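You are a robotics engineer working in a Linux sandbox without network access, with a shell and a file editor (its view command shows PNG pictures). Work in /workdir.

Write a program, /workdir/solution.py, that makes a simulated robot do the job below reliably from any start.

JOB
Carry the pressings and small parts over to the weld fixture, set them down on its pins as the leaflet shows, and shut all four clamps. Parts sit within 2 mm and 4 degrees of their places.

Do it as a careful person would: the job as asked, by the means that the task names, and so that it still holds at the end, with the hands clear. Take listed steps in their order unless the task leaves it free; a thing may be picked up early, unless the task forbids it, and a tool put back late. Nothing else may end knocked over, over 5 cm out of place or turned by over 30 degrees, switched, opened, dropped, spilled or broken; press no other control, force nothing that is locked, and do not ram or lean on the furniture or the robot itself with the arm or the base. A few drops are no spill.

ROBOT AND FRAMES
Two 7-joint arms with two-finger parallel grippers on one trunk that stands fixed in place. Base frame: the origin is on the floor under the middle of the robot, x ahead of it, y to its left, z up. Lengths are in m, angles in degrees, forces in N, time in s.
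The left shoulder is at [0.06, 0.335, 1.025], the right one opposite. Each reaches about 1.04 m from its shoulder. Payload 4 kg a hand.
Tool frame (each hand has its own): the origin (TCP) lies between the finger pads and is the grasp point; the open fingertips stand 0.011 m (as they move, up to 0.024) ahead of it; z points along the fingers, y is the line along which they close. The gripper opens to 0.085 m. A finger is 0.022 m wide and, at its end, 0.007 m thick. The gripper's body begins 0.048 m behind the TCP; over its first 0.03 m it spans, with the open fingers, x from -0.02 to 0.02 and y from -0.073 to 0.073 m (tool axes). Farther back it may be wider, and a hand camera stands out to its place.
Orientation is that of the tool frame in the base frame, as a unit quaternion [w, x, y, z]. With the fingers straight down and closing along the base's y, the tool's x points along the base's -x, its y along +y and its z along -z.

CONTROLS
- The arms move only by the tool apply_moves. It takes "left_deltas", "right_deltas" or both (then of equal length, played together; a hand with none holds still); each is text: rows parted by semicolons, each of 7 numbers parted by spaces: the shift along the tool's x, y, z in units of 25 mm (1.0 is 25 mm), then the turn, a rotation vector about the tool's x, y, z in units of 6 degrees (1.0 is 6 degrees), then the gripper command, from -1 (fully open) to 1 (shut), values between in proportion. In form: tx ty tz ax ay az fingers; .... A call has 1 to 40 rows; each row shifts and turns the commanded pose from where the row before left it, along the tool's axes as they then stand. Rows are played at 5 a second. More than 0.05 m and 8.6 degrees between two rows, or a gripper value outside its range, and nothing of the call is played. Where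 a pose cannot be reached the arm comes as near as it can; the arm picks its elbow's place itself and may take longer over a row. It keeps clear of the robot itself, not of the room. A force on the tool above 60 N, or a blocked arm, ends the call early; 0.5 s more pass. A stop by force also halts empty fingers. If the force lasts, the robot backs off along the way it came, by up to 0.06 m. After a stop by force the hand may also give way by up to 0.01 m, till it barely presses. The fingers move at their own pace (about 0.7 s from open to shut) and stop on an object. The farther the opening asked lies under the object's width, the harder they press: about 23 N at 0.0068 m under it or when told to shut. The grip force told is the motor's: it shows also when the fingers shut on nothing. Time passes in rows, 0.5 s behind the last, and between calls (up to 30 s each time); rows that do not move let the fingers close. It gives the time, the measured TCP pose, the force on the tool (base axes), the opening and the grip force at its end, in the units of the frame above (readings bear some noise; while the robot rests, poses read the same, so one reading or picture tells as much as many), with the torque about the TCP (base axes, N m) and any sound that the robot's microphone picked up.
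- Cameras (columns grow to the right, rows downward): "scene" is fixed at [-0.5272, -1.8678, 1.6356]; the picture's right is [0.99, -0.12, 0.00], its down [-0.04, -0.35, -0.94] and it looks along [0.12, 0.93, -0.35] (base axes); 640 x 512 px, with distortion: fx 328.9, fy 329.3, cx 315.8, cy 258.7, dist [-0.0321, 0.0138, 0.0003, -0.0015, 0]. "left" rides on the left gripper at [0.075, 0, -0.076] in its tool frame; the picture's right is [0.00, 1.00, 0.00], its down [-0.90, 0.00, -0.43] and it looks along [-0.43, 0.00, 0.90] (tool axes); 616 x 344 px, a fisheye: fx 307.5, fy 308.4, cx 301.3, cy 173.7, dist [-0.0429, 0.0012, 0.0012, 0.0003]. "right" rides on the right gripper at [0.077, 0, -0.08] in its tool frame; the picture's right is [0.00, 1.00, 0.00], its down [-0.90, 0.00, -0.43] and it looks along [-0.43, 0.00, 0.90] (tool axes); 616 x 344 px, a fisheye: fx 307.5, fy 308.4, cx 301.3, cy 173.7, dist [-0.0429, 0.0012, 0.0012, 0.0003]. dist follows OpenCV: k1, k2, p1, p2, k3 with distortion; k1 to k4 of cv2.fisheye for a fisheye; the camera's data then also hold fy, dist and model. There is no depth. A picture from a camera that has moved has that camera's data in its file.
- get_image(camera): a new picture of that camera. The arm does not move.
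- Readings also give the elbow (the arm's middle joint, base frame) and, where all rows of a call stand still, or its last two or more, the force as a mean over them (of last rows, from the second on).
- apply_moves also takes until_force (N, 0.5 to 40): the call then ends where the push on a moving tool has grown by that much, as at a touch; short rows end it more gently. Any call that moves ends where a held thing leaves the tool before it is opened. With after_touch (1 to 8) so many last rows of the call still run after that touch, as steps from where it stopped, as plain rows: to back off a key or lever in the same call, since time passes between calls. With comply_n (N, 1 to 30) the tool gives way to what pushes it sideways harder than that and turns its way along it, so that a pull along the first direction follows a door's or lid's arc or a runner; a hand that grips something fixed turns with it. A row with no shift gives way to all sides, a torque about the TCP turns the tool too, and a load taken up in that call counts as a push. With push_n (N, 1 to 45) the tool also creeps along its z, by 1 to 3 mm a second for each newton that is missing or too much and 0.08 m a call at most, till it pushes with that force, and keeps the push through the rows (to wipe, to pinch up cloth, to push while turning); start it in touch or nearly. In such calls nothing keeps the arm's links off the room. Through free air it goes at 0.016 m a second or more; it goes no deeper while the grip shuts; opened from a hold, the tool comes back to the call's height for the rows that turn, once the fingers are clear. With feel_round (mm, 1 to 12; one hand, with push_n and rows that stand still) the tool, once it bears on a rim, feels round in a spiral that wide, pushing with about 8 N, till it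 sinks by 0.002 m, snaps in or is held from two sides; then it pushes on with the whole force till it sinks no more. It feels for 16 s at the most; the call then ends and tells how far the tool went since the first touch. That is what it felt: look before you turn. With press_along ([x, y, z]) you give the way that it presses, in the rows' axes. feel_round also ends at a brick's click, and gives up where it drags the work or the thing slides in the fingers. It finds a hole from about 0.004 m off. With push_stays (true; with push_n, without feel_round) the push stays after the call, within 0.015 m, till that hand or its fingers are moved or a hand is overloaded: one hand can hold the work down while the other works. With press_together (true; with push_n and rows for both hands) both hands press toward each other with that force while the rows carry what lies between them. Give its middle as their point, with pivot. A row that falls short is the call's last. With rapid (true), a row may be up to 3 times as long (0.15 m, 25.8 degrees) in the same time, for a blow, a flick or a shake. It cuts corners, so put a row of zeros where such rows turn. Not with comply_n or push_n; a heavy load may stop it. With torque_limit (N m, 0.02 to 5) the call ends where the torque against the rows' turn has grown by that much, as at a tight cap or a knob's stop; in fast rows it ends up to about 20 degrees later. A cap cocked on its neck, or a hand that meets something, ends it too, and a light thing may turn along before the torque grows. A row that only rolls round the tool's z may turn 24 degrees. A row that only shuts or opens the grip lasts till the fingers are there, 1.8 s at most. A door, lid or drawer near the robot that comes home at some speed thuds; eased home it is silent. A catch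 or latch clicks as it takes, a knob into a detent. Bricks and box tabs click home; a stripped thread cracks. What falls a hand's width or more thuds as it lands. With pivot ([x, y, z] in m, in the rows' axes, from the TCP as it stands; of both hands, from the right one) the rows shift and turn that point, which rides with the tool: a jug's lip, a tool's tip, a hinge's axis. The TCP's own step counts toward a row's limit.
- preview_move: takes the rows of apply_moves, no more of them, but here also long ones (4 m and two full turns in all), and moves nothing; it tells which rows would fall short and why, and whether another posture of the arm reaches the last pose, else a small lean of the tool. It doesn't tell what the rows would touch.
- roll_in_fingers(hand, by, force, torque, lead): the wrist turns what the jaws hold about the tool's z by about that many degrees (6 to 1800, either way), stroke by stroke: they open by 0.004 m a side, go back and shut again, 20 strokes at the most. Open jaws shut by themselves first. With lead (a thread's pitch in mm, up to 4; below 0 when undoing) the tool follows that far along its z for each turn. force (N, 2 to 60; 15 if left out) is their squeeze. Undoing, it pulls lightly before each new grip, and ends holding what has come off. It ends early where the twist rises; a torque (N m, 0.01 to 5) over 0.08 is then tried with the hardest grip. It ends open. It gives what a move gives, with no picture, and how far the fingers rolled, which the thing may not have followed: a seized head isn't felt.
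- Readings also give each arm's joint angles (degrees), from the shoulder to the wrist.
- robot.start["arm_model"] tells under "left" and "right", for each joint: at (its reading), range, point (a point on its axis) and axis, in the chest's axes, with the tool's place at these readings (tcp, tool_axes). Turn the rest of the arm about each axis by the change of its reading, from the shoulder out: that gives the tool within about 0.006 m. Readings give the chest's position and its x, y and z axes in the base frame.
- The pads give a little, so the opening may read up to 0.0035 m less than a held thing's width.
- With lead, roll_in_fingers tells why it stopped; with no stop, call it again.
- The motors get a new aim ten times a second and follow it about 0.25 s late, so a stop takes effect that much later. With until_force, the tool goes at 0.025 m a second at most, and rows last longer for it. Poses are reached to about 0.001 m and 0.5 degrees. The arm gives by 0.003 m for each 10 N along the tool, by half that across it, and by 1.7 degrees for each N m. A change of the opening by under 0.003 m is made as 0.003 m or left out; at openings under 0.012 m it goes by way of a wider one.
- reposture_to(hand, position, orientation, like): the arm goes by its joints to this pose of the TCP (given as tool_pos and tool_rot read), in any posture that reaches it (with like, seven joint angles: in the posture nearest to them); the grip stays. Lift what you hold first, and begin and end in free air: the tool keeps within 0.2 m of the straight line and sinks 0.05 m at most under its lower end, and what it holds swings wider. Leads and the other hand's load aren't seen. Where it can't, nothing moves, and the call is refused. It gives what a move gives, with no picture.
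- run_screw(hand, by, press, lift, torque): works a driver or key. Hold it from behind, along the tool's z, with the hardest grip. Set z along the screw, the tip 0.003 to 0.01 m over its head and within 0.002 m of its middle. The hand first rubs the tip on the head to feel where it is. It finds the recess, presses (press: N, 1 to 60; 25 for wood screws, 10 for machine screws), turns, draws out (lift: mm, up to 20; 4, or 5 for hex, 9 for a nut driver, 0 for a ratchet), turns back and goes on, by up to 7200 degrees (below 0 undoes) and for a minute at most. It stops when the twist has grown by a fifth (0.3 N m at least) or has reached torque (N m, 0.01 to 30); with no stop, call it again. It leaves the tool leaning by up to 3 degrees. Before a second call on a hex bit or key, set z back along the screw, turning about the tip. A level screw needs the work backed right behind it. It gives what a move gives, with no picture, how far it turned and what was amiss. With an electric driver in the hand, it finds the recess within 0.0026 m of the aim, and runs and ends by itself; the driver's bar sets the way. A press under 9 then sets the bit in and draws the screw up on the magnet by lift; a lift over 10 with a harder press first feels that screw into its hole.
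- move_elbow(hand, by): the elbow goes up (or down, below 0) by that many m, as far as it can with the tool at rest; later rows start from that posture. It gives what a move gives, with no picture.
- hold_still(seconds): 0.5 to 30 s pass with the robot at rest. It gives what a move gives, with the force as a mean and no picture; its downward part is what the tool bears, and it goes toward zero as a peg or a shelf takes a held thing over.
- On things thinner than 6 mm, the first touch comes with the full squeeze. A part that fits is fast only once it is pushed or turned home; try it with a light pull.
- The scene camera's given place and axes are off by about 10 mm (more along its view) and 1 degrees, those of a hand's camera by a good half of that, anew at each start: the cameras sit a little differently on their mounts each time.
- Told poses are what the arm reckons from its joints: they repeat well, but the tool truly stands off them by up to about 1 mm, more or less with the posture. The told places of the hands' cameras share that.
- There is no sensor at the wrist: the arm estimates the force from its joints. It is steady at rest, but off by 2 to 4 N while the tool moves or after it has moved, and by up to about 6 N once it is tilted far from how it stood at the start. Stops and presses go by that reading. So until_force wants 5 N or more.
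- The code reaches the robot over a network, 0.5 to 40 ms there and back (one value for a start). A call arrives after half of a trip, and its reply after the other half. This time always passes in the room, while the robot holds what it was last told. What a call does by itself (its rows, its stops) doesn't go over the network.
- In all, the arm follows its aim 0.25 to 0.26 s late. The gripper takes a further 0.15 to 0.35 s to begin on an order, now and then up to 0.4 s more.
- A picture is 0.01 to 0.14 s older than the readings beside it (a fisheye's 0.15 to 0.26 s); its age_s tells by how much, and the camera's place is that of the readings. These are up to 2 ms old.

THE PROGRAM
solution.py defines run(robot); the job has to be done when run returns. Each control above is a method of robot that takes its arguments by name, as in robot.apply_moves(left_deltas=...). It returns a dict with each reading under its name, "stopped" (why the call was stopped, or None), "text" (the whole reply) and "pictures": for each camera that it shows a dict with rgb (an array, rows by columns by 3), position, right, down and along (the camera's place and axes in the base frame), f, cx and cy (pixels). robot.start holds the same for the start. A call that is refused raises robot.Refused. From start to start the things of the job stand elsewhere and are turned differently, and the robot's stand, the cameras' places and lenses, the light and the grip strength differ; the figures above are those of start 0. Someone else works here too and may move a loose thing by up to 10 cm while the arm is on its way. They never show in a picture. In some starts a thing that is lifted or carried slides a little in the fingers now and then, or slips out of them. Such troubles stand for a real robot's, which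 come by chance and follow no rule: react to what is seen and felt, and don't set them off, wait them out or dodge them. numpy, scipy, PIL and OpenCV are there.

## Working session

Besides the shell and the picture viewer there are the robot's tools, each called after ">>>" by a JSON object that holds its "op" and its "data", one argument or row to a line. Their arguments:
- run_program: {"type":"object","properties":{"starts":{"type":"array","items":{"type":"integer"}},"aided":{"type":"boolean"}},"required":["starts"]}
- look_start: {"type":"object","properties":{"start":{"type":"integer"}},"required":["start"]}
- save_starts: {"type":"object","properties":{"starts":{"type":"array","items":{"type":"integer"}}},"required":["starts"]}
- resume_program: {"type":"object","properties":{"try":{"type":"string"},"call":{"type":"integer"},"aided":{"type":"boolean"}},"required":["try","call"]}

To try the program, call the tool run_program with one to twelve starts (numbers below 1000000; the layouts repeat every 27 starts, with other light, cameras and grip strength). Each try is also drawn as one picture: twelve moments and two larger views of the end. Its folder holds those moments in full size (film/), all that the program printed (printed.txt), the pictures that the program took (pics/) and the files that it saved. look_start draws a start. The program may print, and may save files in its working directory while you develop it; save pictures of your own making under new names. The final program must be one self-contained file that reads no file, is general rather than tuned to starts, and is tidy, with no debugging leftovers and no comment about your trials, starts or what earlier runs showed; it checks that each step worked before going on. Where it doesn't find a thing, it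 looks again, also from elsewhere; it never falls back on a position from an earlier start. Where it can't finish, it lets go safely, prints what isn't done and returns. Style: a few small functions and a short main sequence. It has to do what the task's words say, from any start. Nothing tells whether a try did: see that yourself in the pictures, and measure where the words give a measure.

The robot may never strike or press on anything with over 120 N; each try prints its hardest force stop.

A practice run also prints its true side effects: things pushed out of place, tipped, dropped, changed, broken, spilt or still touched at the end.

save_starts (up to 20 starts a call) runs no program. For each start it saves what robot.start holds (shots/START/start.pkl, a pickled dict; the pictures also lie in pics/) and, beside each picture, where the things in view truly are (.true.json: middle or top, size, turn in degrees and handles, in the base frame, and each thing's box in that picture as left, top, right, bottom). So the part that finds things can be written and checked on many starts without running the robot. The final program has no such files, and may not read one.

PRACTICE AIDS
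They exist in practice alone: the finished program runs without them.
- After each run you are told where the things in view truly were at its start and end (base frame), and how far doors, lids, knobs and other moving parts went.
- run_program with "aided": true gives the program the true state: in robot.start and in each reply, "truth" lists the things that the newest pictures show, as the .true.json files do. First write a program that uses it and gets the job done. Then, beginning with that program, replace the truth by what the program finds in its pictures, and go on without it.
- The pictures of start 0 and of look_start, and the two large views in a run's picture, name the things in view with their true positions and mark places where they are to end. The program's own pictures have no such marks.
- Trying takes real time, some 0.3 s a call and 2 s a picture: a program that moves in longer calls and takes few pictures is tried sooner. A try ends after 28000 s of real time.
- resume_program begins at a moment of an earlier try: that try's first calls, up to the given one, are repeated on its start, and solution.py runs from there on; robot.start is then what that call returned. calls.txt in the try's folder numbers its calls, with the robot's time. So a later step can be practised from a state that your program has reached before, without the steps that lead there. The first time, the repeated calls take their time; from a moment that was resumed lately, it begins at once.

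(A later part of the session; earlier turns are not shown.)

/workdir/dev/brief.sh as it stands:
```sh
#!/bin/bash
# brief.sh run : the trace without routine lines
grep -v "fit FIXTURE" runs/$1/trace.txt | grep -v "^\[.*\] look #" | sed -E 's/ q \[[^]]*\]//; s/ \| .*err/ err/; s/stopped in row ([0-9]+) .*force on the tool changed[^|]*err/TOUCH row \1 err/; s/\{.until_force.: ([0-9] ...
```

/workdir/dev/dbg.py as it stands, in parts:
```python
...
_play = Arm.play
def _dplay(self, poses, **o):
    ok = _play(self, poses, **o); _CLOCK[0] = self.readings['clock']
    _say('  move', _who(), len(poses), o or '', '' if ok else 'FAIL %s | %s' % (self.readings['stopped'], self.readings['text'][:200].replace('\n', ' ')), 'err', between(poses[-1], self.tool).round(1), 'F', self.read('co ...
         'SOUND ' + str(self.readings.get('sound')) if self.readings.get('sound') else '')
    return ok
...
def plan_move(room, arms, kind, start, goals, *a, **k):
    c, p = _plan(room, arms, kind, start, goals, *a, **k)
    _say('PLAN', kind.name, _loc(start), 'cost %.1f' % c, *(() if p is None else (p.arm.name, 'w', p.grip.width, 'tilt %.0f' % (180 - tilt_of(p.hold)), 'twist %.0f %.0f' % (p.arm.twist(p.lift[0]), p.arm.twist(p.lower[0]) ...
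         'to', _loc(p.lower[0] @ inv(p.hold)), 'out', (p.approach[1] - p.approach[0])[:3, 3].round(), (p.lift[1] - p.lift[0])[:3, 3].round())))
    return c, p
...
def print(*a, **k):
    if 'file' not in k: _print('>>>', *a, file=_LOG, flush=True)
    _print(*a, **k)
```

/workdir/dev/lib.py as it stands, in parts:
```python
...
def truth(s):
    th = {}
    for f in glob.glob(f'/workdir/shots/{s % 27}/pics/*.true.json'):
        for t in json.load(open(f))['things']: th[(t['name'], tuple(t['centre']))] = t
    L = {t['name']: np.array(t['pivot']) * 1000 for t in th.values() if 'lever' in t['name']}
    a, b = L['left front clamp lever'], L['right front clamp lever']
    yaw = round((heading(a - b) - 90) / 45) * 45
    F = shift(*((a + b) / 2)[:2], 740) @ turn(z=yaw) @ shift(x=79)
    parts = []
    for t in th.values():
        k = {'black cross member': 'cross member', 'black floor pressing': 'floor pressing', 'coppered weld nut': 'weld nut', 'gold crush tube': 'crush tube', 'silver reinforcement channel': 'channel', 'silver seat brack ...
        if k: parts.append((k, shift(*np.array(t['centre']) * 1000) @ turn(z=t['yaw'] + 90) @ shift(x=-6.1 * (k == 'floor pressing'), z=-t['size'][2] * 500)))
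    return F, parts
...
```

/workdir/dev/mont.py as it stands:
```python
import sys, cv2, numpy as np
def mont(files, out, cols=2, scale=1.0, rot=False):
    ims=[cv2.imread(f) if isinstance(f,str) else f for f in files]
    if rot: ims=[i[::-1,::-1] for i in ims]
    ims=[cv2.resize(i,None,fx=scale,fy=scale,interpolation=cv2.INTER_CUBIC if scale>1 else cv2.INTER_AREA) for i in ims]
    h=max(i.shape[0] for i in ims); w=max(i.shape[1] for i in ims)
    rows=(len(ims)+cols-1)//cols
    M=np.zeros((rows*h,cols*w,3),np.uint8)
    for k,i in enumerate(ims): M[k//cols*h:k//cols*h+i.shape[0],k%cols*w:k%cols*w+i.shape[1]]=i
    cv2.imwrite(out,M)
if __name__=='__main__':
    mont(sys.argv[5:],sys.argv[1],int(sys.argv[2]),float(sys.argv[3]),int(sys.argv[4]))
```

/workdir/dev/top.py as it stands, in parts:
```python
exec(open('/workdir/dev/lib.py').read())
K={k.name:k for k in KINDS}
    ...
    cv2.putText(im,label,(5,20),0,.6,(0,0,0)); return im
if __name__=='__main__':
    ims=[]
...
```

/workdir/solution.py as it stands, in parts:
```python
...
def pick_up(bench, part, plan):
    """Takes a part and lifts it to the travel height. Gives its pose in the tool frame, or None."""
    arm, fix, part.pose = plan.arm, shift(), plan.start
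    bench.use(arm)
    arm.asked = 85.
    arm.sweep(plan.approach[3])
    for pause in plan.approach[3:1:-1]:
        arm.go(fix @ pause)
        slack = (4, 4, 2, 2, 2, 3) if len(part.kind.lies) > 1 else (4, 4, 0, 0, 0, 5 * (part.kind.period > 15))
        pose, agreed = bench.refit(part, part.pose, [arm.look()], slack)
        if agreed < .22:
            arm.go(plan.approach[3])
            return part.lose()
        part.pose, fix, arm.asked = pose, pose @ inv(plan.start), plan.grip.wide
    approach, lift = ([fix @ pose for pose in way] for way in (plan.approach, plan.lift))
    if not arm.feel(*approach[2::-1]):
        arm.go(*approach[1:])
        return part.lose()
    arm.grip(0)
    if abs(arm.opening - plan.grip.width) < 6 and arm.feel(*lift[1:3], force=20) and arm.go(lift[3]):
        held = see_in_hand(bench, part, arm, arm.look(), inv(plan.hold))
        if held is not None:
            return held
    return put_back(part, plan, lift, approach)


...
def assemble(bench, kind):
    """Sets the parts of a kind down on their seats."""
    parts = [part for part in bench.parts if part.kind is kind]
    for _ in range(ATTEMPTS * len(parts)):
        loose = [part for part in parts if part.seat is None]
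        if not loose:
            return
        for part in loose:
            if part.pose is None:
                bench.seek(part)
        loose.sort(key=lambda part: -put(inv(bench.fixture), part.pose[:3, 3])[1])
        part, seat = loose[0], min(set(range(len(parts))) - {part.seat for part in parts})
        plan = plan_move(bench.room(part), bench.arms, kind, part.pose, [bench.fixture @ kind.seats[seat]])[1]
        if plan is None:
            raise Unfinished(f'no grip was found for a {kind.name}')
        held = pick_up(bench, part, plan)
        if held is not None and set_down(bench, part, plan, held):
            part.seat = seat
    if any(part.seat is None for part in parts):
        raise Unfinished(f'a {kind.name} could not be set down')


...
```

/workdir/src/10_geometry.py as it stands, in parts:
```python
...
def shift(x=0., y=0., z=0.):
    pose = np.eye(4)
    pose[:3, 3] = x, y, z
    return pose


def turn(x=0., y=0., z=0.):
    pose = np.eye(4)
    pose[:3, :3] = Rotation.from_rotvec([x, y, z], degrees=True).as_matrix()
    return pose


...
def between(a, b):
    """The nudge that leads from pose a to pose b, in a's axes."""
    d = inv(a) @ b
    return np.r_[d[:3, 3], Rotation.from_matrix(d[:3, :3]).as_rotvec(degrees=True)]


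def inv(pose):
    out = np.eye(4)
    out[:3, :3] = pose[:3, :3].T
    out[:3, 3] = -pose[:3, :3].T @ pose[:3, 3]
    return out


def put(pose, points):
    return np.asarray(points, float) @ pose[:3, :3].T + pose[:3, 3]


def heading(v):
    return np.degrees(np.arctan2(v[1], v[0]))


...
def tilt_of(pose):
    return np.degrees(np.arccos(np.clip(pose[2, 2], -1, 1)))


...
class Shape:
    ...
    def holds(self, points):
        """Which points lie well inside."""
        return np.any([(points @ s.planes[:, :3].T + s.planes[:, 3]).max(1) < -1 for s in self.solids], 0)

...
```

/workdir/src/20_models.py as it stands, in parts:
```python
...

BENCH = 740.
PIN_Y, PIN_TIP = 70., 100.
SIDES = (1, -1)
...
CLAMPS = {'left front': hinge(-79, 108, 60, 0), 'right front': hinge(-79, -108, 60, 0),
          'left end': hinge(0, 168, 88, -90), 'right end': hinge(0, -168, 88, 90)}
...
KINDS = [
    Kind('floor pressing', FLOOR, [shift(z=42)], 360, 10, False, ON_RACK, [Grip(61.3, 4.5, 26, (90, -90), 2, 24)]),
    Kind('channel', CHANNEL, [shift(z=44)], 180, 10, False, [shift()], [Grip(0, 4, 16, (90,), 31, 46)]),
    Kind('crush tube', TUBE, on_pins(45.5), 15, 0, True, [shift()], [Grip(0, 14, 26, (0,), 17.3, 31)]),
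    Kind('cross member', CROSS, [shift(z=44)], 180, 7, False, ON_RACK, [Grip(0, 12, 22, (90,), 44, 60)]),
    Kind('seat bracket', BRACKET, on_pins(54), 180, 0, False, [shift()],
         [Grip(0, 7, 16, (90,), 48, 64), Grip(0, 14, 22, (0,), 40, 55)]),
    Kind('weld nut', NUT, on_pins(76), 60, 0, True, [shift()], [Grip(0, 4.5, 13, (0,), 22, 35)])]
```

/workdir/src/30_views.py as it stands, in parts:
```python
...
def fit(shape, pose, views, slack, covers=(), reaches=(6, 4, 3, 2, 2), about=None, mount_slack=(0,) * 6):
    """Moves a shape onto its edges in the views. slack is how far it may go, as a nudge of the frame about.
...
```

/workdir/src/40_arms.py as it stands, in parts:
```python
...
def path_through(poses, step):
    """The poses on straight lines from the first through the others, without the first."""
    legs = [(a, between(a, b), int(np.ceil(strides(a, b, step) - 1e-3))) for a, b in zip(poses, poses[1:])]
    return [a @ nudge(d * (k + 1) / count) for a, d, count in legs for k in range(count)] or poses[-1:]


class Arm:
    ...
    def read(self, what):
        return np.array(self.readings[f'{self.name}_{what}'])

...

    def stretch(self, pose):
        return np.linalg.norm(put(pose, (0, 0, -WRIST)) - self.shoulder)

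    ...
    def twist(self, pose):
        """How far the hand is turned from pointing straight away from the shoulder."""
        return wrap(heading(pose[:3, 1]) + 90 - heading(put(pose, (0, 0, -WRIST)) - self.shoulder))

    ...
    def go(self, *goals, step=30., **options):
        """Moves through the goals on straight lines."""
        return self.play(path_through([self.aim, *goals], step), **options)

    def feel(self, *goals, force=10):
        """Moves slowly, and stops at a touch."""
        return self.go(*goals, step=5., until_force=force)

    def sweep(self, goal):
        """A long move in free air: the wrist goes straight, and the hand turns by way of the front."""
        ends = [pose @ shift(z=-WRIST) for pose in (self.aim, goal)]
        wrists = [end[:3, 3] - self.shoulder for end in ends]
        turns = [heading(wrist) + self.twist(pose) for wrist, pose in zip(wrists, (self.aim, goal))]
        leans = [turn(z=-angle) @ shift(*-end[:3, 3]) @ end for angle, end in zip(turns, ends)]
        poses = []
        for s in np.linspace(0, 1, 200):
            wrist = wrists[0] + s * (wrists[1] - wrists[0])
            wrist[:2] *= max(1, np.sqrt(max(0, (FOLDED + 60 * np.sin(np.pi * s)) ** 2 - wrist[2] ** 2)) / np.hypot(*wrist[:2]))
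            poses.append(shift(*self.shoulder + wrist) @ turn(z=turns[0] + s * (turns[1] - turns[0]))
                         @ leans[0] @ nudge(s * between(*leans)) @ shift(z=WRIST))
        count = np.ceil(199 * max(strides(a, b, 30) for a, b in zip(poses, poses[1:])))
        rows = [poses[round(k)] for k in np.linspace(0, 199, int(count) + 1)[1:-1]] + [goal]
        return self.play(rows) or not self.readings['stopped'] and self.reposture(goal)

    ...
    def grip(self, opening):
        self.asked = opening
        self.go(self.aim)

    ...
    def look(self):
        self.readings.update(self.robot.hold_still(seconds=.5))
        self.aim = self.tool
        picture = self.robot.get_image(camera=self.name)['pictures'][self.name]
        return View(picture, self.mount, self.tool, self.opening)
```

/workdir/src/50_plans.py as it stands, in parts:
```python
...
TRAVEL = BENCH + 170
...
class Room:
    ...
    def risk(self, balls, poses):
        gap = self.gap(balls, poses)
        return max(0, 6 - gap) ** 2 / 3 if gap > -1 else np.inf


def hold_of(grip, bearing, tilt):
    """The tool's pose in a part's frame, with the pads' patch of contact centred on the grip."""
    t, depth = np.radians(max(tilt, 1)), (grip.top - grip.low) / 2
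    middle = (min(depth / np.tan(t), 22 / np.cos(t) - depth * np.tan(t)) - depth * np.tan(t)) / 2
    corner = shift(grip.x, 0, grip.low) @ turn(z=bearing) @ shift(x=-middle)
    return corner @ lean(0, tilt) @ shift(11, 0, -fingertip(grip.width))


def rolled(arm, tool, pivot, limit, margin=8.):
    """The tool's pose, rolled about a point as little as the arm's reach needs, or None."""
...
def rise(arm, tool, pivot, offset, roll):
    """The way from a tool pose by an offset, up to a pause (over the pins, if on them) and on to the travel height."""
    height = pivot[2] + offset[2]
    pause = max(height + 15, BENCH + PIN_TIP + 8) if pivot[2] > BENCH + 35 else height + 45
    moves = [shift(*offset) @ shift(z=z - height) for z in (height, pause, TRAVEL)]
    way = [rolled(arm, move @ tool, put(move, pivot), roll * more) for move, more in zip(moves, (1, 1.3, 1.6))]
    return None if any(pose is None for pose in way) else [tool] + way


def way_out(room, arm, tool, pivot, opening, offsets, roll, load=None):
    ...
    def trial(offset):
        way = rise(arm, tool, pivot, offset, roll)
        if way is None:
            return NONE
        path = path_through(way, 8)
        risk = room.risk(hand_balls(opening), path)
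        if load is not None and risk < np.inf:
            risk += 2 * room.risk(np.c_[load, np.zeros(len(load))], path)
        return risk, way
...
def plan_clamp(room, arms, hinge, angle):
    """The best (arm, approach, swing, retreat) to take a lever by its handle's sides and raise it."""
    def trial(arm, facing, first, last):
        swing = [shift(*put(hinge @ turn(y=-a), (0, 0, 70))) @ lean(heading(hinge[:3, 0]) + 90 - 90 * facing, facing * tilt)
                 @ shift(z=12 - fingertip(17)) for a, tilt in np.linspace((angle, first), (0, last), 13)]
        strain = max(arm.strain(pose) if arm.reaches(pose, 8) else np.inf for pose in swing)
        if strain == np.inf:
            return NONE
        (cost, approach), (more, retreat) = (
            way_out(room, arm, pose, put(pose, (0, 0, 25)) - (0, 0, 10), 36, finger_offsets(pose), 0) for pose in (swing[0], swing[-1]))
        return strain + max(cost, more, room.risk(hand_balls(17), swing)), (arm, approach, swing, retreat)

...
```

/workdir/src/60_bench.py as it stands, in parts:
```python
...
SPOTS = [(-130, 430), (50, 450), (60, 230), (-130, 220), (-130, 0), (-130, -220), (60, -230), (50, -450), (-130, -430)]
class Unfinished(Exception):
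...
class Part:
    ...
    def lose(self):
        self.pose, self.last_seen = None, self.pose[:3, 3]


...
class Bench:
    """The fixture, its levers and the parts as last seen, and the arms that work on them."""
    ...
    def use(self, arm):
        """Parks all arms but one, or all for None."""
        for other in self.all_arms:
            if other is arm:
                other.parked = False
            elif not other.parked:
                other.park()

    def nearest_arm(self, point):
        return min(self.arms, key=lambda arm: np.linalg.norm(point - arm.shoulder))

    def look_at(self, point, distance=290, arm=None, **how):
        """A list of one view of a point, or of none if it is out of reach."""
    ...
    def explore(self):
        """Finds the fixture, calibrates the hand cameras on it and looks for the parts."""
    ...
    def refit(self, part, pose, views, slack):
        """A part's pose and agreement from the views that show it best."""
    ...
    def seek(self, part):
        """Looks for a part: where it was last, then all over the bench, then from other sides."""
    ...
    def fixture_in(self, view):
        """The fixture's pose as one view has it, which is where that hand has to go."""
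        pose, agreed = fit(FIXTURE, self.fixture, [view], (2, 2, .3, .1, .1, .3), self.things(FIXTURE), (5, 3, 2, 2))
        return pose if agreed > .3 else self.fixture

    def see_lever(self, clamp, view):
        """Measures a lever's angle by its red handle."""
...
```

View /tmp/m.png

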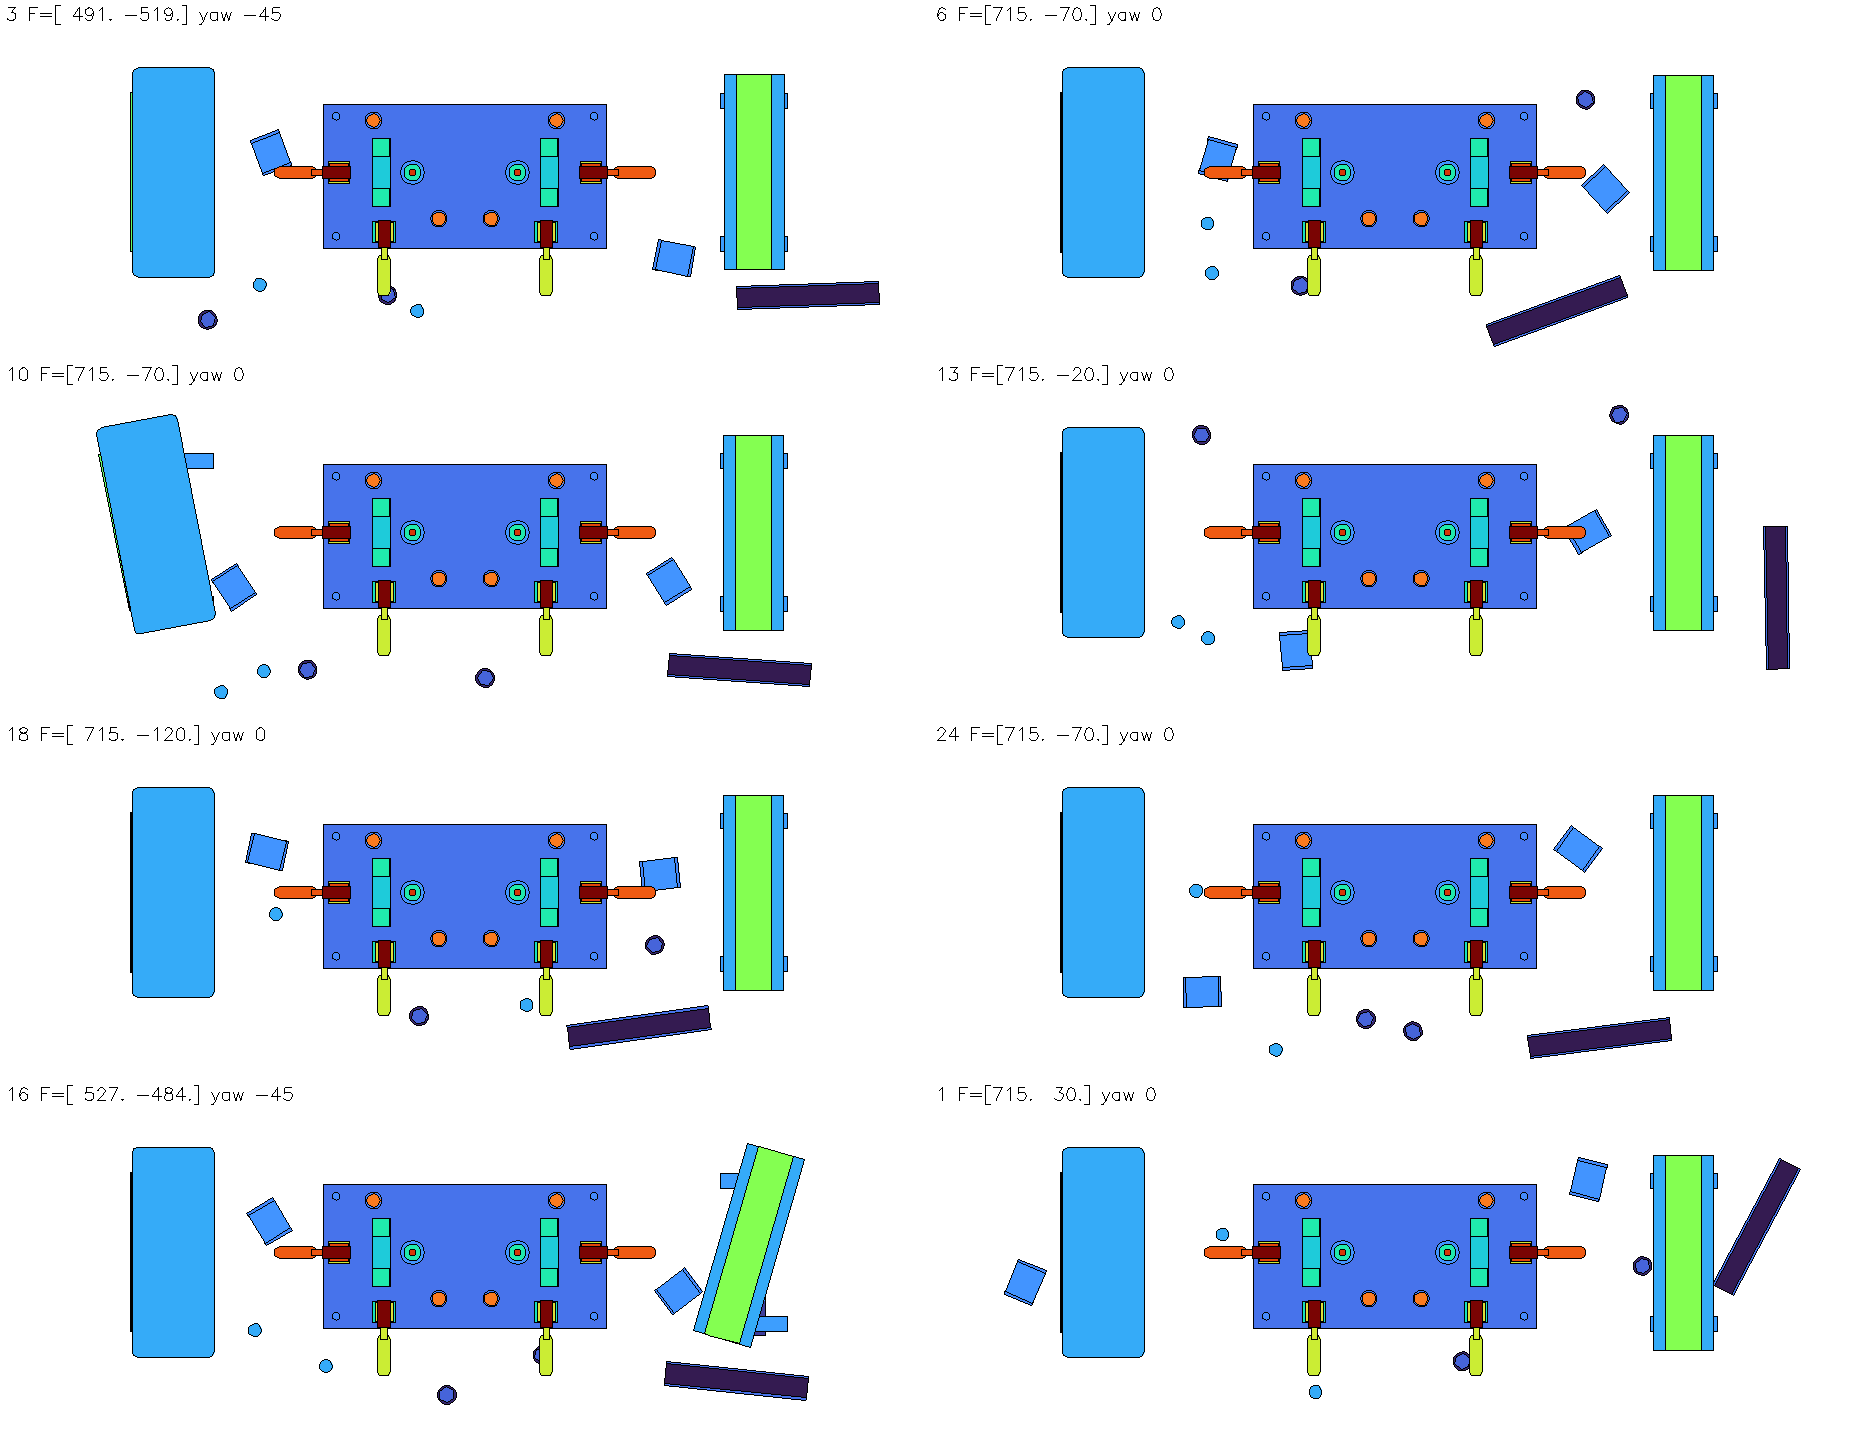

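```bash
cd /workdir && cat > src/70_job.py <<'EOF'


# ---------------------------------------------------------------- the job

ATTEMPTS = 8
LAY_BYS = [(x, s * y) for x, y in ((-165, 0), (-165, 30), (-160, 230), (-160, 290), (-90, 260), (-160, 370), (-160, 450),
                                   (-110, 510), (0, 520), (0, 300)) for s in SIDES]


def choose_plan(bench, part, seat):
    """A plan to the seat, or, where no good grip leads there, to a free place from which to take the part anew."""
    room, kind = bench.room(part), part.kind
    cost, plan = plan_move(room, bench.arms, kind, part.pose, [bench.fixture @ kind.seats[seat]])
    if cost > 18:
        places = [bench.fixture @ shift(x, y) @ turn(z=yaw) for x, y in LAY_BYS for yaw in range(0, min(kind.period, 180), 90)]
        places = [place for place in places if room.is_free(kind.shape, place) and np.linalg.norm(place - part.pose) > 60
                  and put(inv(bench.fixture) @ place, kind.shape.corners)[:, 0].min() > BENCH_EDGE + 20]
        detour, other = plan_move(room, bench.arms, kind, part.pose, places)
        if detour + 14 < cost:
            return other, None
    return plan, seat


def close_in(bench, part, plan):
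    """Comes down over a part and measures it. Gives the plan set to it, or None if the part isn't where it was."""
    arm, part.pose = plan.arm, plan.start
    slack = (4, 4, 1, 1, 1, 3) if len(part.kind.lies) > 1 else (4, 4, 0, 0, 0, 5 * (part.kind.period > 15))
    bench.use(arm)
    arm.asked = 85.
    for k, move in ((3, arm.sweep), (2, arm.go)):
        pose, agreed = bench.refit(part, part.pose, [arm.look()], slack) if move(plan.approach[k]) else (None, 0)
        if agreed < .22:
            arm.climb(plan.approach)
            return part.lose()
        fix, part.pose, arm.asked = pose @ inv(part.pose), pose, plan.grip.wide
        plan = plan._replace(start=pose, approach=[fix @ p for p in plan.approach], lift=[fix @ p for p in plan.lift])
    return plan


def see_in_hand(part, plan, view):
    """A carried part's pose in the tool frame, or None. It can have slid and tipped only between the pads."""
    arm, best = plan.arm, (.15, None)
    hold = inv(plan.start) @ plan.lift[0]
    unslid = arm.tool @ inv(hold)
    grasp = unslid @ shift(*put(hold, (0, 0, 15))) @ turn(z=heading(hold[:3, 1]) - 90)
    for sag in (0, 5, 10):
        pose, agreed = fit(part.kind.shape, shift(z=-sag) @ unslid, [view], (.5, .4, .7, 0, .5, 3 * (part.kind.period == 60)),
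                           reaches=(12, 9, 6, 4, 3, 2), about=grasp)
        best = (agreed, pose) if agreed > best[0] + .1 else best
        if best[0] > .5:
            break
    return None if best[1] is None or not arm.holds(plan.grip.width) else inv(arm.tool) @ best[1]


def pick_up(part, plan):
    """Takes a part and lifts it to the travel height. Gives its pose in the tool frame, or None."""
    arm = plan.arm
    if arm.feel(*plan.approach[2::-1]):
        arm.grip(0)
        if arm.holds(plan.grip.width) and arm.feel(*plan.lift[1:3], force=20) and arm.go(plan.lift[3]):
            held = see_in_hand(part, plan, arm.look())
            if held is not None:
                return held
    return put_back(part, plan)


def put_back(part, plan):
    """Sets down what the hand may hold where it was taken, and draws the hand up."""
    arm = plan.arm
    if arm.holds(plan.grip.width):
        arm.feel(*[pose for pose in plan.lift[::-1] if pose[2, 3] < arm.tool[2, 3] - 1])
    arm.grip(plan.grip.wide)
    arm.climb(plan.approach)
    part.lose()


def lower(bench, part, plan, held):
    """Lines a held part up over its goal and lowers it. Gives the goal as that hand's camera has it, or None."""
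    arm, fix = plan.arm, shift()

    def tool_at(k, aside=0.):
        pose = shift(*aside * np.cross(arm.tool[:3, 1], (0, 0, 1))) @ fix @ plan.lower[k] @ inv(plan.hold)
        tool = rolled(arm, pose @ inv(held), pose[:3, 3], part.kind.roll + 3, 0)
        return pose @ inv(held) if tool is None else tool

    for aside in (0, 0, 2.5, -2.5):
        for k, move in ((3, arm.sweep), (2, arm.go), (2, arm.go)):
            view = arm.look() if move(tool_at(k)) else None
            held = view and see_in_hand(part, plan, view)
            if held is None:
                return None
            fix = bench.fixture_in(view) @ inv(bench.fixture)
            if k == 2 and np.linalg.norm(between(arm.tool, tool_at(2)) / (1, 1, 1, .7, .7, .7)) < 2:
                break
        arm.feel(tool_at(2, aside), tool_at(0, aside))
        if arm.tool[2, 3] < tool_at(0)[2, 3] + 15 or not arm.feel(tool_at(2, aside), force=25) and not arm.holds(plan.grip.width):
            return fix @ plan.goal
    return None


def let_go(bench, part, plan, goal):
    """Opens the hand, draws it up and tells whether the part sits at its goal."""
    arm = plan.arm
    arm.grip(plan.grip.wide)
    way = [shift(*(arm.tool - plan.retreat[0])[:3, 3]) @ pose for pose in plan.retreat]
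    arm.go(*way[1:3])
    views = [arm.look()]
    arm.climb(plan.retreat)
    for swing in (35, -35, None):
        pose, agreed = bench.refit(part, goal, views, (.3, .3, .6, .3, .3, .5))
        miss = between(goal, pose)
        if agreed > .25 and np.hypot(*miss[:2]) < 2.5 and abs(miss[2]) < 4 and np.hypot(*miss[3:5]) < 5:
            part.pose = plan.goal
            return True
        views = bench.look_at(goal[:3, 3], 220, arm, swing=swing, least_tilt=50) if swing else []
    part.pose = plan.goal
    return bool(part.lose())


def carry(bench, part, plan):
    """One try at bringing a part to a plan's goal. It ends with the hand empty and clear."""
    plan = close_in(bench, part, plan)
    held = plan and pick_up(part, plan)
    if held is None:
        return False
    arm, part.pose = plan.arm, None
    goal = lower(bench, part, plan, held)
    if goal is not None:
        return let_go(bench, part, plan, goal)
    part.pose = arm.tool @ held
    arm.climb([shift(z=max(0, TRAVEL - part.pose[2, 3])) @ arm.tool])
    if arm.holds(plan.grip.width) and arm.sweep(plan.lift[3]):
        part.pose = plan.start
        return bool(put_back(part, plan))
    return bool(part.lose())


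def assemble(bench, kind):
    """Sets the parts of a kind down on their seats."""
    parts = [part for part in bench.parts if part.kind is kind]
    for _ in range(ATTEMPTS * len(parts)):
        loose = [part for part in parts if part.seat is None]
        for part in loose:
            if part.pose is None:
                bench.seek(part)
        part = max(loose, key=lambda part: put(inv(bench.fixture), part.pose[:3, 3])[1])
        plan, seat = choose_plan(bench, part, min(set(range(len(parts))) - {part.seat for part in parts}))
        if plan is None:
            raise Unfinished(f'no grip was found for a {kind.name}')
        if carry(bench, part, plan):
            part.seat = seat
        if all(part.seat is not None for part in parts):
            return
    raise Unfinished(f'a {kind.name} could not be set down')


def shut(bench, clamp):
    """Takes a clamp's lever by its handle, raises it until it stands upright, and looks at it."""
    for _ in range(4):
        angle = bench.levers[clamp]
        plan = plan_clamp(bench.room(clamp), bench.arms, bench.fixture @ CLAMPS[clamp], angle)
        if plan is None:
            break
        arm, approach, swing, retreat = plan
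        bench.use(arm)
        arm.asked = 85.
        view = arm.look() if arm.sweep(approach[3]) else None
        if view is None or bench.see_lever(clamp, view) and abs(bench.levers[clamp] - angle) > 10:
            continue
        fix, arm.asked = bench.fixture_in(view) @ inv(bench.fixture), 36.
        if arm.go(fix @ approach[2]) and arm.feel(fix @ approach[1], fix @ approach[0]):
            arm.grip(0)
            arm.feel(*(fix @ pose for pose in swing[1:]), force=35)
        arm.grip(36.)
        arm.climb([fix @ pose for pose in retreat] if np.linalg.norm(arm.tool - swing[-1]) < 15 else
                  [shift(z=z) @ arm.tool for z in (TRAVEL + 30 - arm.tool[2, 3],)])
        arm.grip(85.)
        if bench.see_lever(clamp, arm.look()) and bench.levers[clamp] < 4:
            return
    raise Unfinished(f'the {clamp} clamp could not be shut')


def run(robot):
    bench = Bench(robot)
    try:
        bench.explore()
        for kind in KINDS:
            assemble(bench, kind)
        for clamp in CLAMPS:
            shut(bench, clamp)
    except Unfinished as reason:
        left = [part.kind.name for part in bench.parts if part.seat is None]
        left += [f'{clamp} clamp' for clamp, angle in bench.levers.items() if angle > 4]
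        print(f'Stopped, as {reason}. Not done: {", ".join(left)}.')
    bench.use(None)
EOF
python3 - <<'EOF'
def sub(f, a, b):
    s = open(f).read(); assert a in s, (f, a); open(f, 'w').write(s.replace(a, b))
sub('src/20_models.py', "BENCH = 740.\n", "BENCH, BENCH_EDGE = 740., -235.\n")
sub('src/40_arms.py', '''    def sweep(self, goal):''', '''    def climb(self, way):
        """Follows what is left of a way that leads upward."""
        return self.go(*(pose for pose in way if pose[2, 3] > self.tool[2, 3] + 3))

    def sweep(self, goal):''')
sub('src/40_arms.py', '''    def stretch(self, pose):''', '''    def holds(self, width):
        return abs(self.opening - width) < min(6, width / 2)

    def stretch(self, pose):''')
sub('src/40_arms.py', "count = np.ceil(199 * max(", "count = 1 + np.floor(199 * max(")
f = 'src/50_plans.py'
sub(f, '''        return max(0, 6 - gap) ** 2 / 3 if gap > -1 else np.inf
''', '''        return max(0, 6 - gap) ** 2 / 3 if gap > -1 else np.inf

    def brush(self, points, poses):
        """A cost for a load's points that come nearer to something than they were at first."""
        gaps = self.tree.query(np.array([put(pose, points) for pose in poses]), distance_upper_bound=6)[0].min(1)
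        return max(0, min(gaps[0], 5) - gaps.min()) ** 2 * 1.5

    def is_free(self, shape, pose):
        return np.isinf(self.tree.query(put(pose, shape.points), distance_upper_bound=28)[0]).all()
''')
sub(f, "risk += 2 * room.risk(np.c_[load, np.zeros(len(load))], path)", "risk += room.brush(load, [tool] + path_through(way, 4))")
sub(f, "BENCH + PIN_TIP + 8)", "BENCH + PIN_TIP + 11)")
sub(f, "np.linspace((angle, first), (0, last), 13)", "np.linspace((angle, first), (-1, last), 13)")
sub(f, "(0, 0, 70))) @ lean", "(0, 0, 68))) @ lean")
EOF
cat > dev/t5.py <<'EOF'
exec(open('/workdir/dev/lib.py').read())
def tl(p): return 180-tilt_of(p)
def layout(s):
    F,parts=truth(s); b=Bench(FakeRobot); b.fixture=F
    spots=[put(F,(x,y,10)) for x,y in SPOTS]; b.arms=[arm for arm in b.arms if any(b.nearest_arm(spot) is arm for spot in spots)]
    for k,P in parts:
        if s==11 and k=='floor pressing': P=P@shift(z=19)@turn(x=-10.4)@shift(z=-19+(759-P[2,3]))
        next(p for p in b.parts if p.kind.name==k and p.pose is None).pose=P
    return b
_pm=plan_move; COSTS=[]
def plan_move(*a):
    r=_pm(*a); COSTS.append(r[0]); return r
def dry(b,say=print,limit=0):
    F=b.fixture; worst=0
    for kind in KINDS:
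        mine=sorted([p for p in b.parts if p.kind is kind],key=lambda p:-(inv(F)@p.pose)[1,3])
        for k,p in enumerate(mine):
            for n in range(4):
                t=time.time(); COSTS.clear(); pl,seat=choose_plan(b,p,k); loc=(inv(F)@p.pose)[:2,3].round()
                if pl is None: say('   %-15s'%kind.name,loc,'NO PLAN',round(time.time()-t,1)); break
                lo=pl.lower[0]@inv(pl.hold)
                if COSTS[0]>limit or n: say('   %-15s'%kind.name,loc,'cost',np.round(COSTS,1),pl.arm.name,'w',pl.grip.width,'tilt %.0f'%tl(pl.hold),'tw %.0f %.0f'%(pl.arm.twist(pl.lift[0]),pl.arm.twist(pl.lower[0])),'drop %.0f roll %.0f/%.0f'%(lo[2,3]-pl.goal[2,3],tilt_of(pl.lift[0]@inv(pl.hold)),tilt_of(lo)),
                 'out',(pl.approach[1]-pl.approach[0])[:3,3].round().any()*1,(pl.lift[1]-pl.lift[0])[:3,3].round().any()*1,'t %.1f'%(time.time()-t),'' if seat is not None else ('STAGE',(inv(F)@pl.goal)[:2,3].round()))
                p.pose=pl.goal
                if seat is not None: break
            p.pose=F@kind.seats[k]; p.seat=k
    for c in CLAMPS:
        pl=plan_clamp(b.room(c),b.arms,F@CLAMPS[c],95); b.levers[c]=0
        if pl is None: say('   NO CLAMP PLAN',c)
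if __name__=='__main__':
    for s in map(int,sys.argv[1:]):
        b=layout(s); print('start',s,b.fixture[:2,3].round(),round(heading(b.fixture[:3,0])),flush=True); dry(b,limit=13)
EOF
(python3 dev/t5.py 0 1 3 5 6 7 9 10 11 > /tmp/a.txt &  python3 dev/t5.py 13 14 16 17 18 21 22 23 24 26 > /tmp/b.txt; wait); cat /tmp/a.txt /tmp/b.txt
```

```text
start 0 [715. -70.] 0
start 1 [715.  30.] 0
start 3 [ 491. -519.] -45
   seat bracket    [ 26. 259.] cost [16.7] right w 40 tilt 0 tw -22 -29 drop 9 roll 0/0 out 0 1 t 0.8 
start 5 [715. -20.] 0
   channel         [-165. -346.] cost [16.6] left w 31 tilt 44 tw -47 -79 drop 0 roll 0/0 out 1 0 t 0.7 
start 6 [715. -70.] 0
   seat bracket    [ 18. 236.] cost [21.4 11.1] left w 40 tilt 50 tw -3 39 drop 9 roll 0/0 out 1 1 t 3.2 
start 7 [715. -70.] 0
start 9 [715. -20.] 0
start 10 [715. -70.] 0
   seat bracket    [-73. 308.] cost [inf 0.9] left w 48 tilt 20 tw -56 5 drop 0 roll 0/0 out 0 0 t 0.4 ('STAGE', array([-160.,  370.]))
   seat bracket    [-160.  370.] cost [7.7] right w 48 tilt 44 tw -67 80 drop 0 roll 0/0 out 0 0 t 0.7 
start 11 [715. -20.] 0
start 13 [715. -20.] 0
   seat bracket    [   1. -257.] cost [15.1] right w 48 tilt 20 tw 30 78 drop 9 roll 0/0 out 1 1 t 0.4 
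start 14 [715. -20.] 0
   channel         [-101. -305.] cost [20.8 19.3] left w 31 tilt 36 tw 53 -76 drop 0 roll 5/0 out 0 0 t 0.6 
start 16 [ 527. -484.] -45
   floor pressing  [  1. 384.] cost [13.2] right w 2 tilt 20 tw -63 -124 drop 0 roll 6/0 out 0 0 t 0.1 
   weld nut        [-137. -104.] NO PLAN 0.7
start 17 [590. 420.] 45
start 18 [ 715. -120.] 0
   floor pressing  [  0. 384.] cost [13.7] left w 2 tilt 44 tw 1 -71 drop 0 roll 0/8 out 0 0 t 0.2 
   seat bracket    [ 54. 264.] cost [inf 2.2] left w 48 tilt 10 tw 2 1 drop 0 roll 0/0 out 0 0 t 0.6 ('STAGE', array([-160.,  450.]))
   seat bracket    [-160.  450.] cost [10.4] right w 48 tilt 44 tw -68 85 drop 0 roll 0/0 out 1 1 t 0.8 
   seat bracket    [  24. -260.] cost [inf 8.1] right w 48 tilt 50 tw 15 32 drop 0 roll 0/0 out 1 1 t 2.2 ('STAGE', array([-160., -370.]))
   seat bracket    [-160. -370.] cost [4.9] right w 48 tilt 10 tw 19 82 drop 0 roll 0/0 out 0 0 t 0.6 
start 21 [715.  80.] 0
   channel         [  56. -262.] cost [14.1] right w 31 tilt 10 tw 1 60 drop 3 roll 0/7 out 0 0 t 0.4 
start 22 [ 456. -555.] -45
start 23 [ 715. -120.] 0
   floor pressing  [ -4. 397.] cost [14.] left w 2 tilt 44 tw -32 -71 drop 0 roll 0/8 out 0 0 t 0.3 
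start 24 [715. -70.] 0
   seat bracket    [  58. -244.] cost [inf 9.7] right w 40 tilt 64 tw 76 5 drop 0 roll 0/0 out 1 1 t 1.3 ('STAGE', array([   0., -300.]))
   seat bracket    [   0. -300.] cost [7.] right w 48 tilt 10 tw -92 78 drop 0 roll 0/0 out 0 0 t 0.5 
start 26 [715.  80.] 0
```

```bash
cd /workdir && sed -i 's/Grip(0, 4.5, 13, (0,), 22, 35)/Grip(0, 4.5, 13, (0, 15, 30, 45), 22, 34)/' src/20_models.py && python3 dev/t5.py 16 3 && sed -i 's/def _dplay(self, poses, \*\*o):/def _dplay(self, poses, **o):/' dev/dbg.py && (python3 dev/mock.py 18 > /tmp/a.txt 2>&1 & python3 dev/mock.py 2 move:tube:50,0,0,0,0,30:60 drop:nut:0,0,0,0:lift slide:floor:0,0,-5:lift > /tmp/b.txt 2>&1; wait); tail -n 12 /tmp/a.txt /tmp/b.txt
```

```text
start 16 [ 527. -484.] -45
   floor pressing  [  1. 384.] cost [13.2] right w 2 tilt 20 tw -63 -124 drop 0 roll 6/0 out 0 0 t 0.3 
start 3 [ 491. -519.] -45
   seat bracket    [ 26. 259.] cost [16.7] right w 40 tilt 0 tw -22 -29 drop 9 roll 0/0 out 0 1 t 0.4 
==> /tmp/a.txt <==
MOCK 18 clock 377 bad [] levers [0. 0. 0. 0.] unused faults []

==> /tmp/b.txt <==
MOCK 2 clock 385 bad [('floor pressing', '[-2.1 -3.4 16. ] yaw 0.0 tilt 0.0')] levers [0. 0. 0. 0.] unused faults []
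```

```bash
cd /workdir && dev/brief.sh mock2 | awk '/PLAN floor/{c=1} /PLAN channel/{c=0} c' | grep -E "PLAN|fit|FAULT" | cut -c1-170; grep -n "fit FIXTURE" runs/mock2/trace.txt | head -8 | cut -c1-200
```

```text
47.4 PLAN floor pressing [-0.3 383.9 24.] yaw 90.0 tilt 0.6 cost 8.2 left w 2 tilt 44 twist -12 -80 to [0. -0. 42.] yaw -0.0 tilt 2.0 out [0. 0. 0.] [0. 0. 0.]
49.3 fit FLOOR refit<close_in q 0.55 moved [2.3 2.8 1.7 -1.5 0.3 -0.1] [-3.1 386.2 25.7] yaw 89.9 tilt 1.5 
50.6 fit FLOOR refit<close_in q 0.70 moved [-0. 0.7 2.2 1.3 -0.1 0.1] [-3.8 386.2 27.8] yaw 90.0 tilt 0.4 
55.1 FAULT ['slide', 'floor', '0,0,-5', 'lift']
55.9 fit FLOOR see_in_hand<pick_up q 0.66 moved [2. -0.2 -4.9 0.5 -0. 0.] [-4.1 388.7 169.] yaw 90.0 tilt 0.4 
60.6 fit FLOOR see_in_hand<lower q 0.66 moved [1.9 -0.2 -4.9 0.5 -0. 0.] [-0. 0. 170.] yaw -0.0 tilt 5.0 
61.7 fit FLOOR see_in_hand<lower q 0.63 moved [2. -0.2 -4.8 0.5 -0. 0.] [0. -0. 111.1] yaw -0.0 tilt 3.0 
67.3 fit FLOOR refit<let_go q 0.15 moved [-0.3 0.1 -0.1 0. -0.5 -0.1] [-0.3 0.1 41.9] yaw -0.1 tilt 0.5 
70.7 fit FLOOR refit<let_go q 0.35 moved [-0.5 -0.3 -1.2 -0.3 0.1 -0.2] [-0.5 -0.3 40.8] yaw -0.2 tilt 0.3 
11:[ 15.2    2]     fit FIXTURE calibrate<explore q 0.83 moved [-3.4 -1.4  0.   0.   0.  -0.5] [ 8.6 -4.3  0. ] yaw -2.5 tilt 0.0 [-1.39  3.27  2.21 -0.22  0.37 -0.09]
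12:[ 15.2    3]     fit FIXTURE calibrate<explore q 0.86 moved [ 0.2 -0.1  0.   0.   0.   0.1] [ 8.7 -4.4  0. ] yaw -2.5 tilt 0.0 [-1.19  3.14  2.21 -0.23  0.37 -0.16]
31:[ 38.8    5]     fit FIXTURE calibrate<explore q 0.83 moved [-6.1 -3.2  0.   0.   0.  -0. ] [-0.1 -0.2  0. ] yaw -0.0 tilt 0.0 [ 1.09 -2.09 -3.36 -0.99  0.7   0.44]
32:[ 38.8    5]     fit FIXTURE calibrate<explore q 0.85 moved [ 0.1  0.   0.   0.   0.  -0.1] [-0.  -0.1  0. ] yaw -0.1 tilt 0.0 [ 0.92 -2.12 -3.33 -0.99  0.72  0.52]
67:[ 60.6   18]     fit FIXTURE fixture_in<lower q 0.07 moved [-0.1  0.2  0.  -0.   0.   0.1] [-0.1  0.2  0. ] yaw 0.1 tilt 0.0 
71:[ 61.7   18]     fit FIXTURE fixture_in<lower q 0.10 moved [ 0.1  0.2 -0.1 -0.  -0.  -0. ] [ 0.1  0.2 -0.1] yaw -0.0 tilt 0.0 
97:[ 84.9   19]     fit FIXTURE fixture_in<lower q 0.62 moved [ 0.   0.1 -0.  -0.  -0.  -0. ] [ 0.   0.1 -0. ] yaw -0.0 tilt 0.0 
101:[ 85.8   19]     fit FIXTURE fixture_in<lower q 0.84 moved [-0.   0.2  0.1  0.  -0.  -0. ] [-0.   0.2  0.1] yaw -0.0 tilt 0.0 
```

```bash
cd /workdir && grep -h -E "found (floor|cross)" runs/011_start*/trace.txt | cut -c1-120; grep -A12 "PLAN floor" runs/011_start7/trace.txt | grep "fit" | cut -c1-150;  grep -h -B1 -A0 "fit FIXTURE fixture_in" runs/011_start2/trace.txt | grep "fit FIXTURE" | cut -c14-150 | head -24; cat dev/shapefit.py | head -50
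```

```text
[ 82.6  170] found floor pressing [ -0.7 383.7  23.2] yaw 90.1 tilt 0.6 0.67
[ 82.6  170] found cross member [   0.1 -386.1   22.1] yaw 90.3 tilt 0.6 0.73
[ 79.0  166] found floor pressing [-35.6 398.   23. ] yaw 95.6 tilt 0.5 0.76
[ 79.0  166] found cross member [   5.  -384.2   23.7] yaw 90.5 tilt 0.7 0.74
[ 98.8  192]     fit FLOOR refit<pick_up q 0.66 moved [ 0.3  0.4 -0.6 -0.6 -0.   0.1] [-36.  398.2  22.4] yaw 95.7 tilt 0.7 
[101.8  197]     fit FLOOR refit<pick_up q 0.79 moved [-0.1  0.1  0.8  0.3 -0.   0.1] [-36.1 398.2  23.1] yaw 95.8 tilt 0.5 
    fit FIXTURE fixture_in<set_down q 0.82 moved [-0.2  0.9 -0.   0.   0.   0.1] [-0.2  0.9 -0. ] yaw 0.1 tilt 0.1 
    fit FIXTURE fixture_in<set_down q 0.67 moved [-0.   0.4 -0.2  0.   0.1  0. ] [-0.   0.4 -0.2] yaw 0.0 tilt 0.1 
    fit FIXTURE fixture_in<set_down q 0.73 moved [ 0.7 -0.2 -0.3  0.1  0.  -0. ] [ 0.7 -0.2 -0.3] yaw -0.0 tilt 0.1 
    fit FIXTURE fixture_in<set_down q 0.71 moved [ 0.9 -0.4 -0.1  0.1 -0.  -0. ] [ 0.9 -0.4 -0.1] yaw -0.0 tilt 0.1 
    fit FIXTURE fixture_in<set_down q 0.72 moved [-0.8 -0.  -0.2 -0.   0.2  0.1] [-0.8 -0.  -0.2] yaw 0.1 tilt 0.2 
    fit FIXTURE fixture_in<set_down q 0.77 moved [-0.8  0.1 -0.  -0.   0.2  0.1] [-0.8  0.1 -0. ] yaw 0.1 tilt 0.2 
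    fit FIXTURE fixture_in<set_down q 0.77 moved [-0.4  0.1 -0.7 -0.   0.1  0.1] [-0.4  0.1 -0.7] yaw 0.1 tilt 0.1 
    fit FIXTURE fixture_in<set_down q 0.80 moved [-0.2 -0.4 -0.7  0.   0.1  0. ] [-0.2 -0.4 -0.7] yaw 0.0 tilt 0.1 
    fit FIXTURE fixture_in<set_down q 0.81 moved [-0.3 -0.  -0.8  0.   0.1  0. ] [-0.3 -0.  -0.8] yaw 0.0 tilt 0.1 
    fit FIXTURE fixture_in<set_down q 0.80 moved [ 0.4 -2.3 -0.1  0.  -0.   0.6] [ 0.4 -2.3 -0.1] yaw 0.6 tilt 0.0 
    fit FIXTURE fixture_in<set_down q 0.69 moved [ 0.1 -2.6 -0.3  0.1 -0.1  0.5] [ 0.1 -2.6 -0.3] yaw 0.5 tilt 0.1 
    fit FIXTURE fixture_in<set_down q 0.67 moved [-0.3 -2.8 -0.3  0.  -0.   0.5] [-0.3 -2.8 -0.3] yaw 0.5 tilt 0.1 
    fit FIXTURE fixture_in<set_down q 0.74 moved [-0.9 -0.1 -0.3  0.   0.1  0.1] [-0.9 -0.1 -0.3] yaw 0.1 tilt 0.1 
    fit FIXTURE fixture_in<set_down q 0.71 moved [-0.9  0.3 -0.1 -0.   0.2  0.1] [-0.9  0.3 -0.1] yaw 0.1 tilt 0.2 
    fit FIXTURE fixture_in<set_down q 0.77 moved [-1.4 -2.9 -0.4  0.   0.1  0.4] [-1.4 -2.9 -0.4] yaw 0.4 tilt 0.1 
    fit FIXTURE fixture_in<set_down q 0.75 moved [-0.4 -3.4  0.2 -0.1 -0.1  0.3] [-0.4 -3.4  0.2] yaw 0.3 tilt 0.1 
    fit FIXTURE fixture_in<set_down q 0.74 moved [-0.5 -3.4  0.3 -0.1 -0.1  0.3] [-0.5 -3.4  0.3] yaw 0.3 tilt 0.2 
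    fit FIXTURE fixture_in<set_down q 0.74 moved [-0.9  0.1 -0.2 -0.1  0.2  0.1] [-0.9  0.1 -0.2] yaw 0.1 tilt 0.2 
    fit FIXTURE fixture_in<set_down q 0.73 moved [-1.  -0.1  0.1 -0.   0.2  0.1] [-1.  -0.1  0.1] yaw 0.1 tilt 0.2 
    fit FIXTURE fixture_in<set_down q 0.85 moved [-0.3  0.5 -0.4  0.1  0.1  0.2] [-0.3  0.5 -0.4] yaw 0.2 tilt 0.2 
    fit FIXTURE fixture_in<set_down q 0.60 moved [ 0.2  0.4 -0.1  0.1  0.1  0.1] [ 0.2  0.4 -0.1] yaw 0.1 tilt 0.2 
    fit FIXTURE fixture_in<see_lever q 0.81 moved [-1.4 -0.3  0.2  0.   0.1 -0. ] [-1.4 -0.3  0.2] yaw -0.0 tilt 0.1 
    fit FIXTURE fixture_in<shut q 0.81 moved [-1.4 -0.3  0.2  0.   0.1 -0. ] [-1.4 -0.3  0.2] yaw -0.0 tilt 0.1 
    fit FIXTURE fixture_in<see_lever q 0.79 moved [-0.4  0.4  0.1 -0.1 -0.   0.2] [-0.4  0.4  0.1] yaw 0.2 tilt 0.1 
from lib import *
def shapefit(gen, P, views, pose, slack, covers=(), reaches=(4,3,2,2,1.5), mounts=True, fixed=(), perview=(.5,.1)):
    """gen(P)->Shape. Solves shape params, pose, mounts, per-view corrections. Shape derivative via nearest sample on the same index."""
    keys=[k for k in P if k not in fixed]; P=dict(P); nv=len(views)
    ms={}; [ms.setdefault(v.cam,v.mount) for v in views]; cams=list(ms)
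    told=[v.told.copy() for v in views]; pv=np.zeros((nv,6)); x=np.zeros(6)
    P0=dict(P)
    for reach in reaches:
        sh=gen(P); T=pose@nudge(x)
        from scipy.spatial import cKDTree
        D=[]
        for k in keys:
            Q=dict(P); Q[k]+=0.02; s2=gen(Q)
            t=cKDTree(np.c_[s2.points,np.abs(s2.tangents)*.05,(s2.normals.sum(1))*.05]); d,j=t.query(np.c_[sh.points,np.abs(sh.tangents)*.05,sh.normals.sum(1)*.05])
            dd=(s2.points[j]-sh.points)/.02; dd[d>.1]=0; D.append(dd)
        D=np.array(D).reshape(len(keys),-1,3); tree=cKDTree(sh.points)
        n=len(keys)+6+6*len(cams)+6*nv; Js=[];rs=[];ws=[]
        for a,v in enumerate(views):
            v.told=told[a]@nudge(pv[a])
            pts,nr,q,w=match_edges(v,sh,T,reach,covers)
            if not len(pts): continue
            idx=tree.query(pts)[1]
            def f(pp,dx=np.zeros(6),dm=np.zeros(6)): return ((v.pixels(put(inv(v.told@nudge(v.mount+dm))@pose@nudge(x+dx),pp))-q)*nr).sum(1)
            r=f(pts); J=np.zeros((len(r),n))
            for k in range(len(keys)): J[:,k]=(f(pts+.01*D[k][idx])-r)/.01
            for k in range(6):
                e=np.eye(6)[k]*.01; J[:,len(keys)+k]=(f(pts,dx=e)-r)/.01
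                g=(f(pts,dm=e)-r)/.01; J[:,len(keys)+6+6*cams.index(v.cam)+k]=g; J[:,len(keys)+6+6*len(cams)+6*a+k]=g
            Js.append(J);rs.append(r);ws.append(w)
        J=np.vstack(Js);r=np.concatenate(rs);w0=np.concatenate(ws)*.15
        sig=np.r_[np.full(len(keys),3.),np.maximum(slack,1e-5),np.tile([8,8,12,1,1,1] if mounts else [1e-5]*6,len(cams)),np.tile([perview[0]]*3+[perview[1]]*3,nv)]
        cur=np.r_[[P[k]-P0[k] for k in keys],x,*[ms[c] if mounts else np.zeros(6) for c in cams],pv.ravel()]
        st=np.zeros(n)
        for _ in range(6):
            w=w0/(1+((r+J@st)/(.25*reach))**2); H=J.T@(J*w[:,None])+np.diag(sig**-2.); st=-np.linalg.solve(H,J.T@(w*r)+cur/sig**2)
        for k,key in enumerate(keys): P[key]+=st[k]
        o=len(keys); x+=st[o:o+6]; o+=6
        for c in cams: ms[c]+=st[o:o+6]; o+=6
        pv+=st[o:].reshape(nv,6)
    sd=np.sqrt(np.diag(np.linalg.inv(H)))
    print('med',np.median(abs(r+J@st)).round(3),'pose',x.round(2),{c:ms[c].round(2) for c in cams},'pv rms',pv.std(0).round(2))
    print(', '.join(f'{k}={P[k]:.2f}'+(f'({sd[i]:.1f})' if sd[i]>.15 else '') for i,k in enumerate(keys)))
    for a,v in enumerate(views): v.told=told[a]@nudge(pv[a])
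    return P,pose@nudge(x)
```

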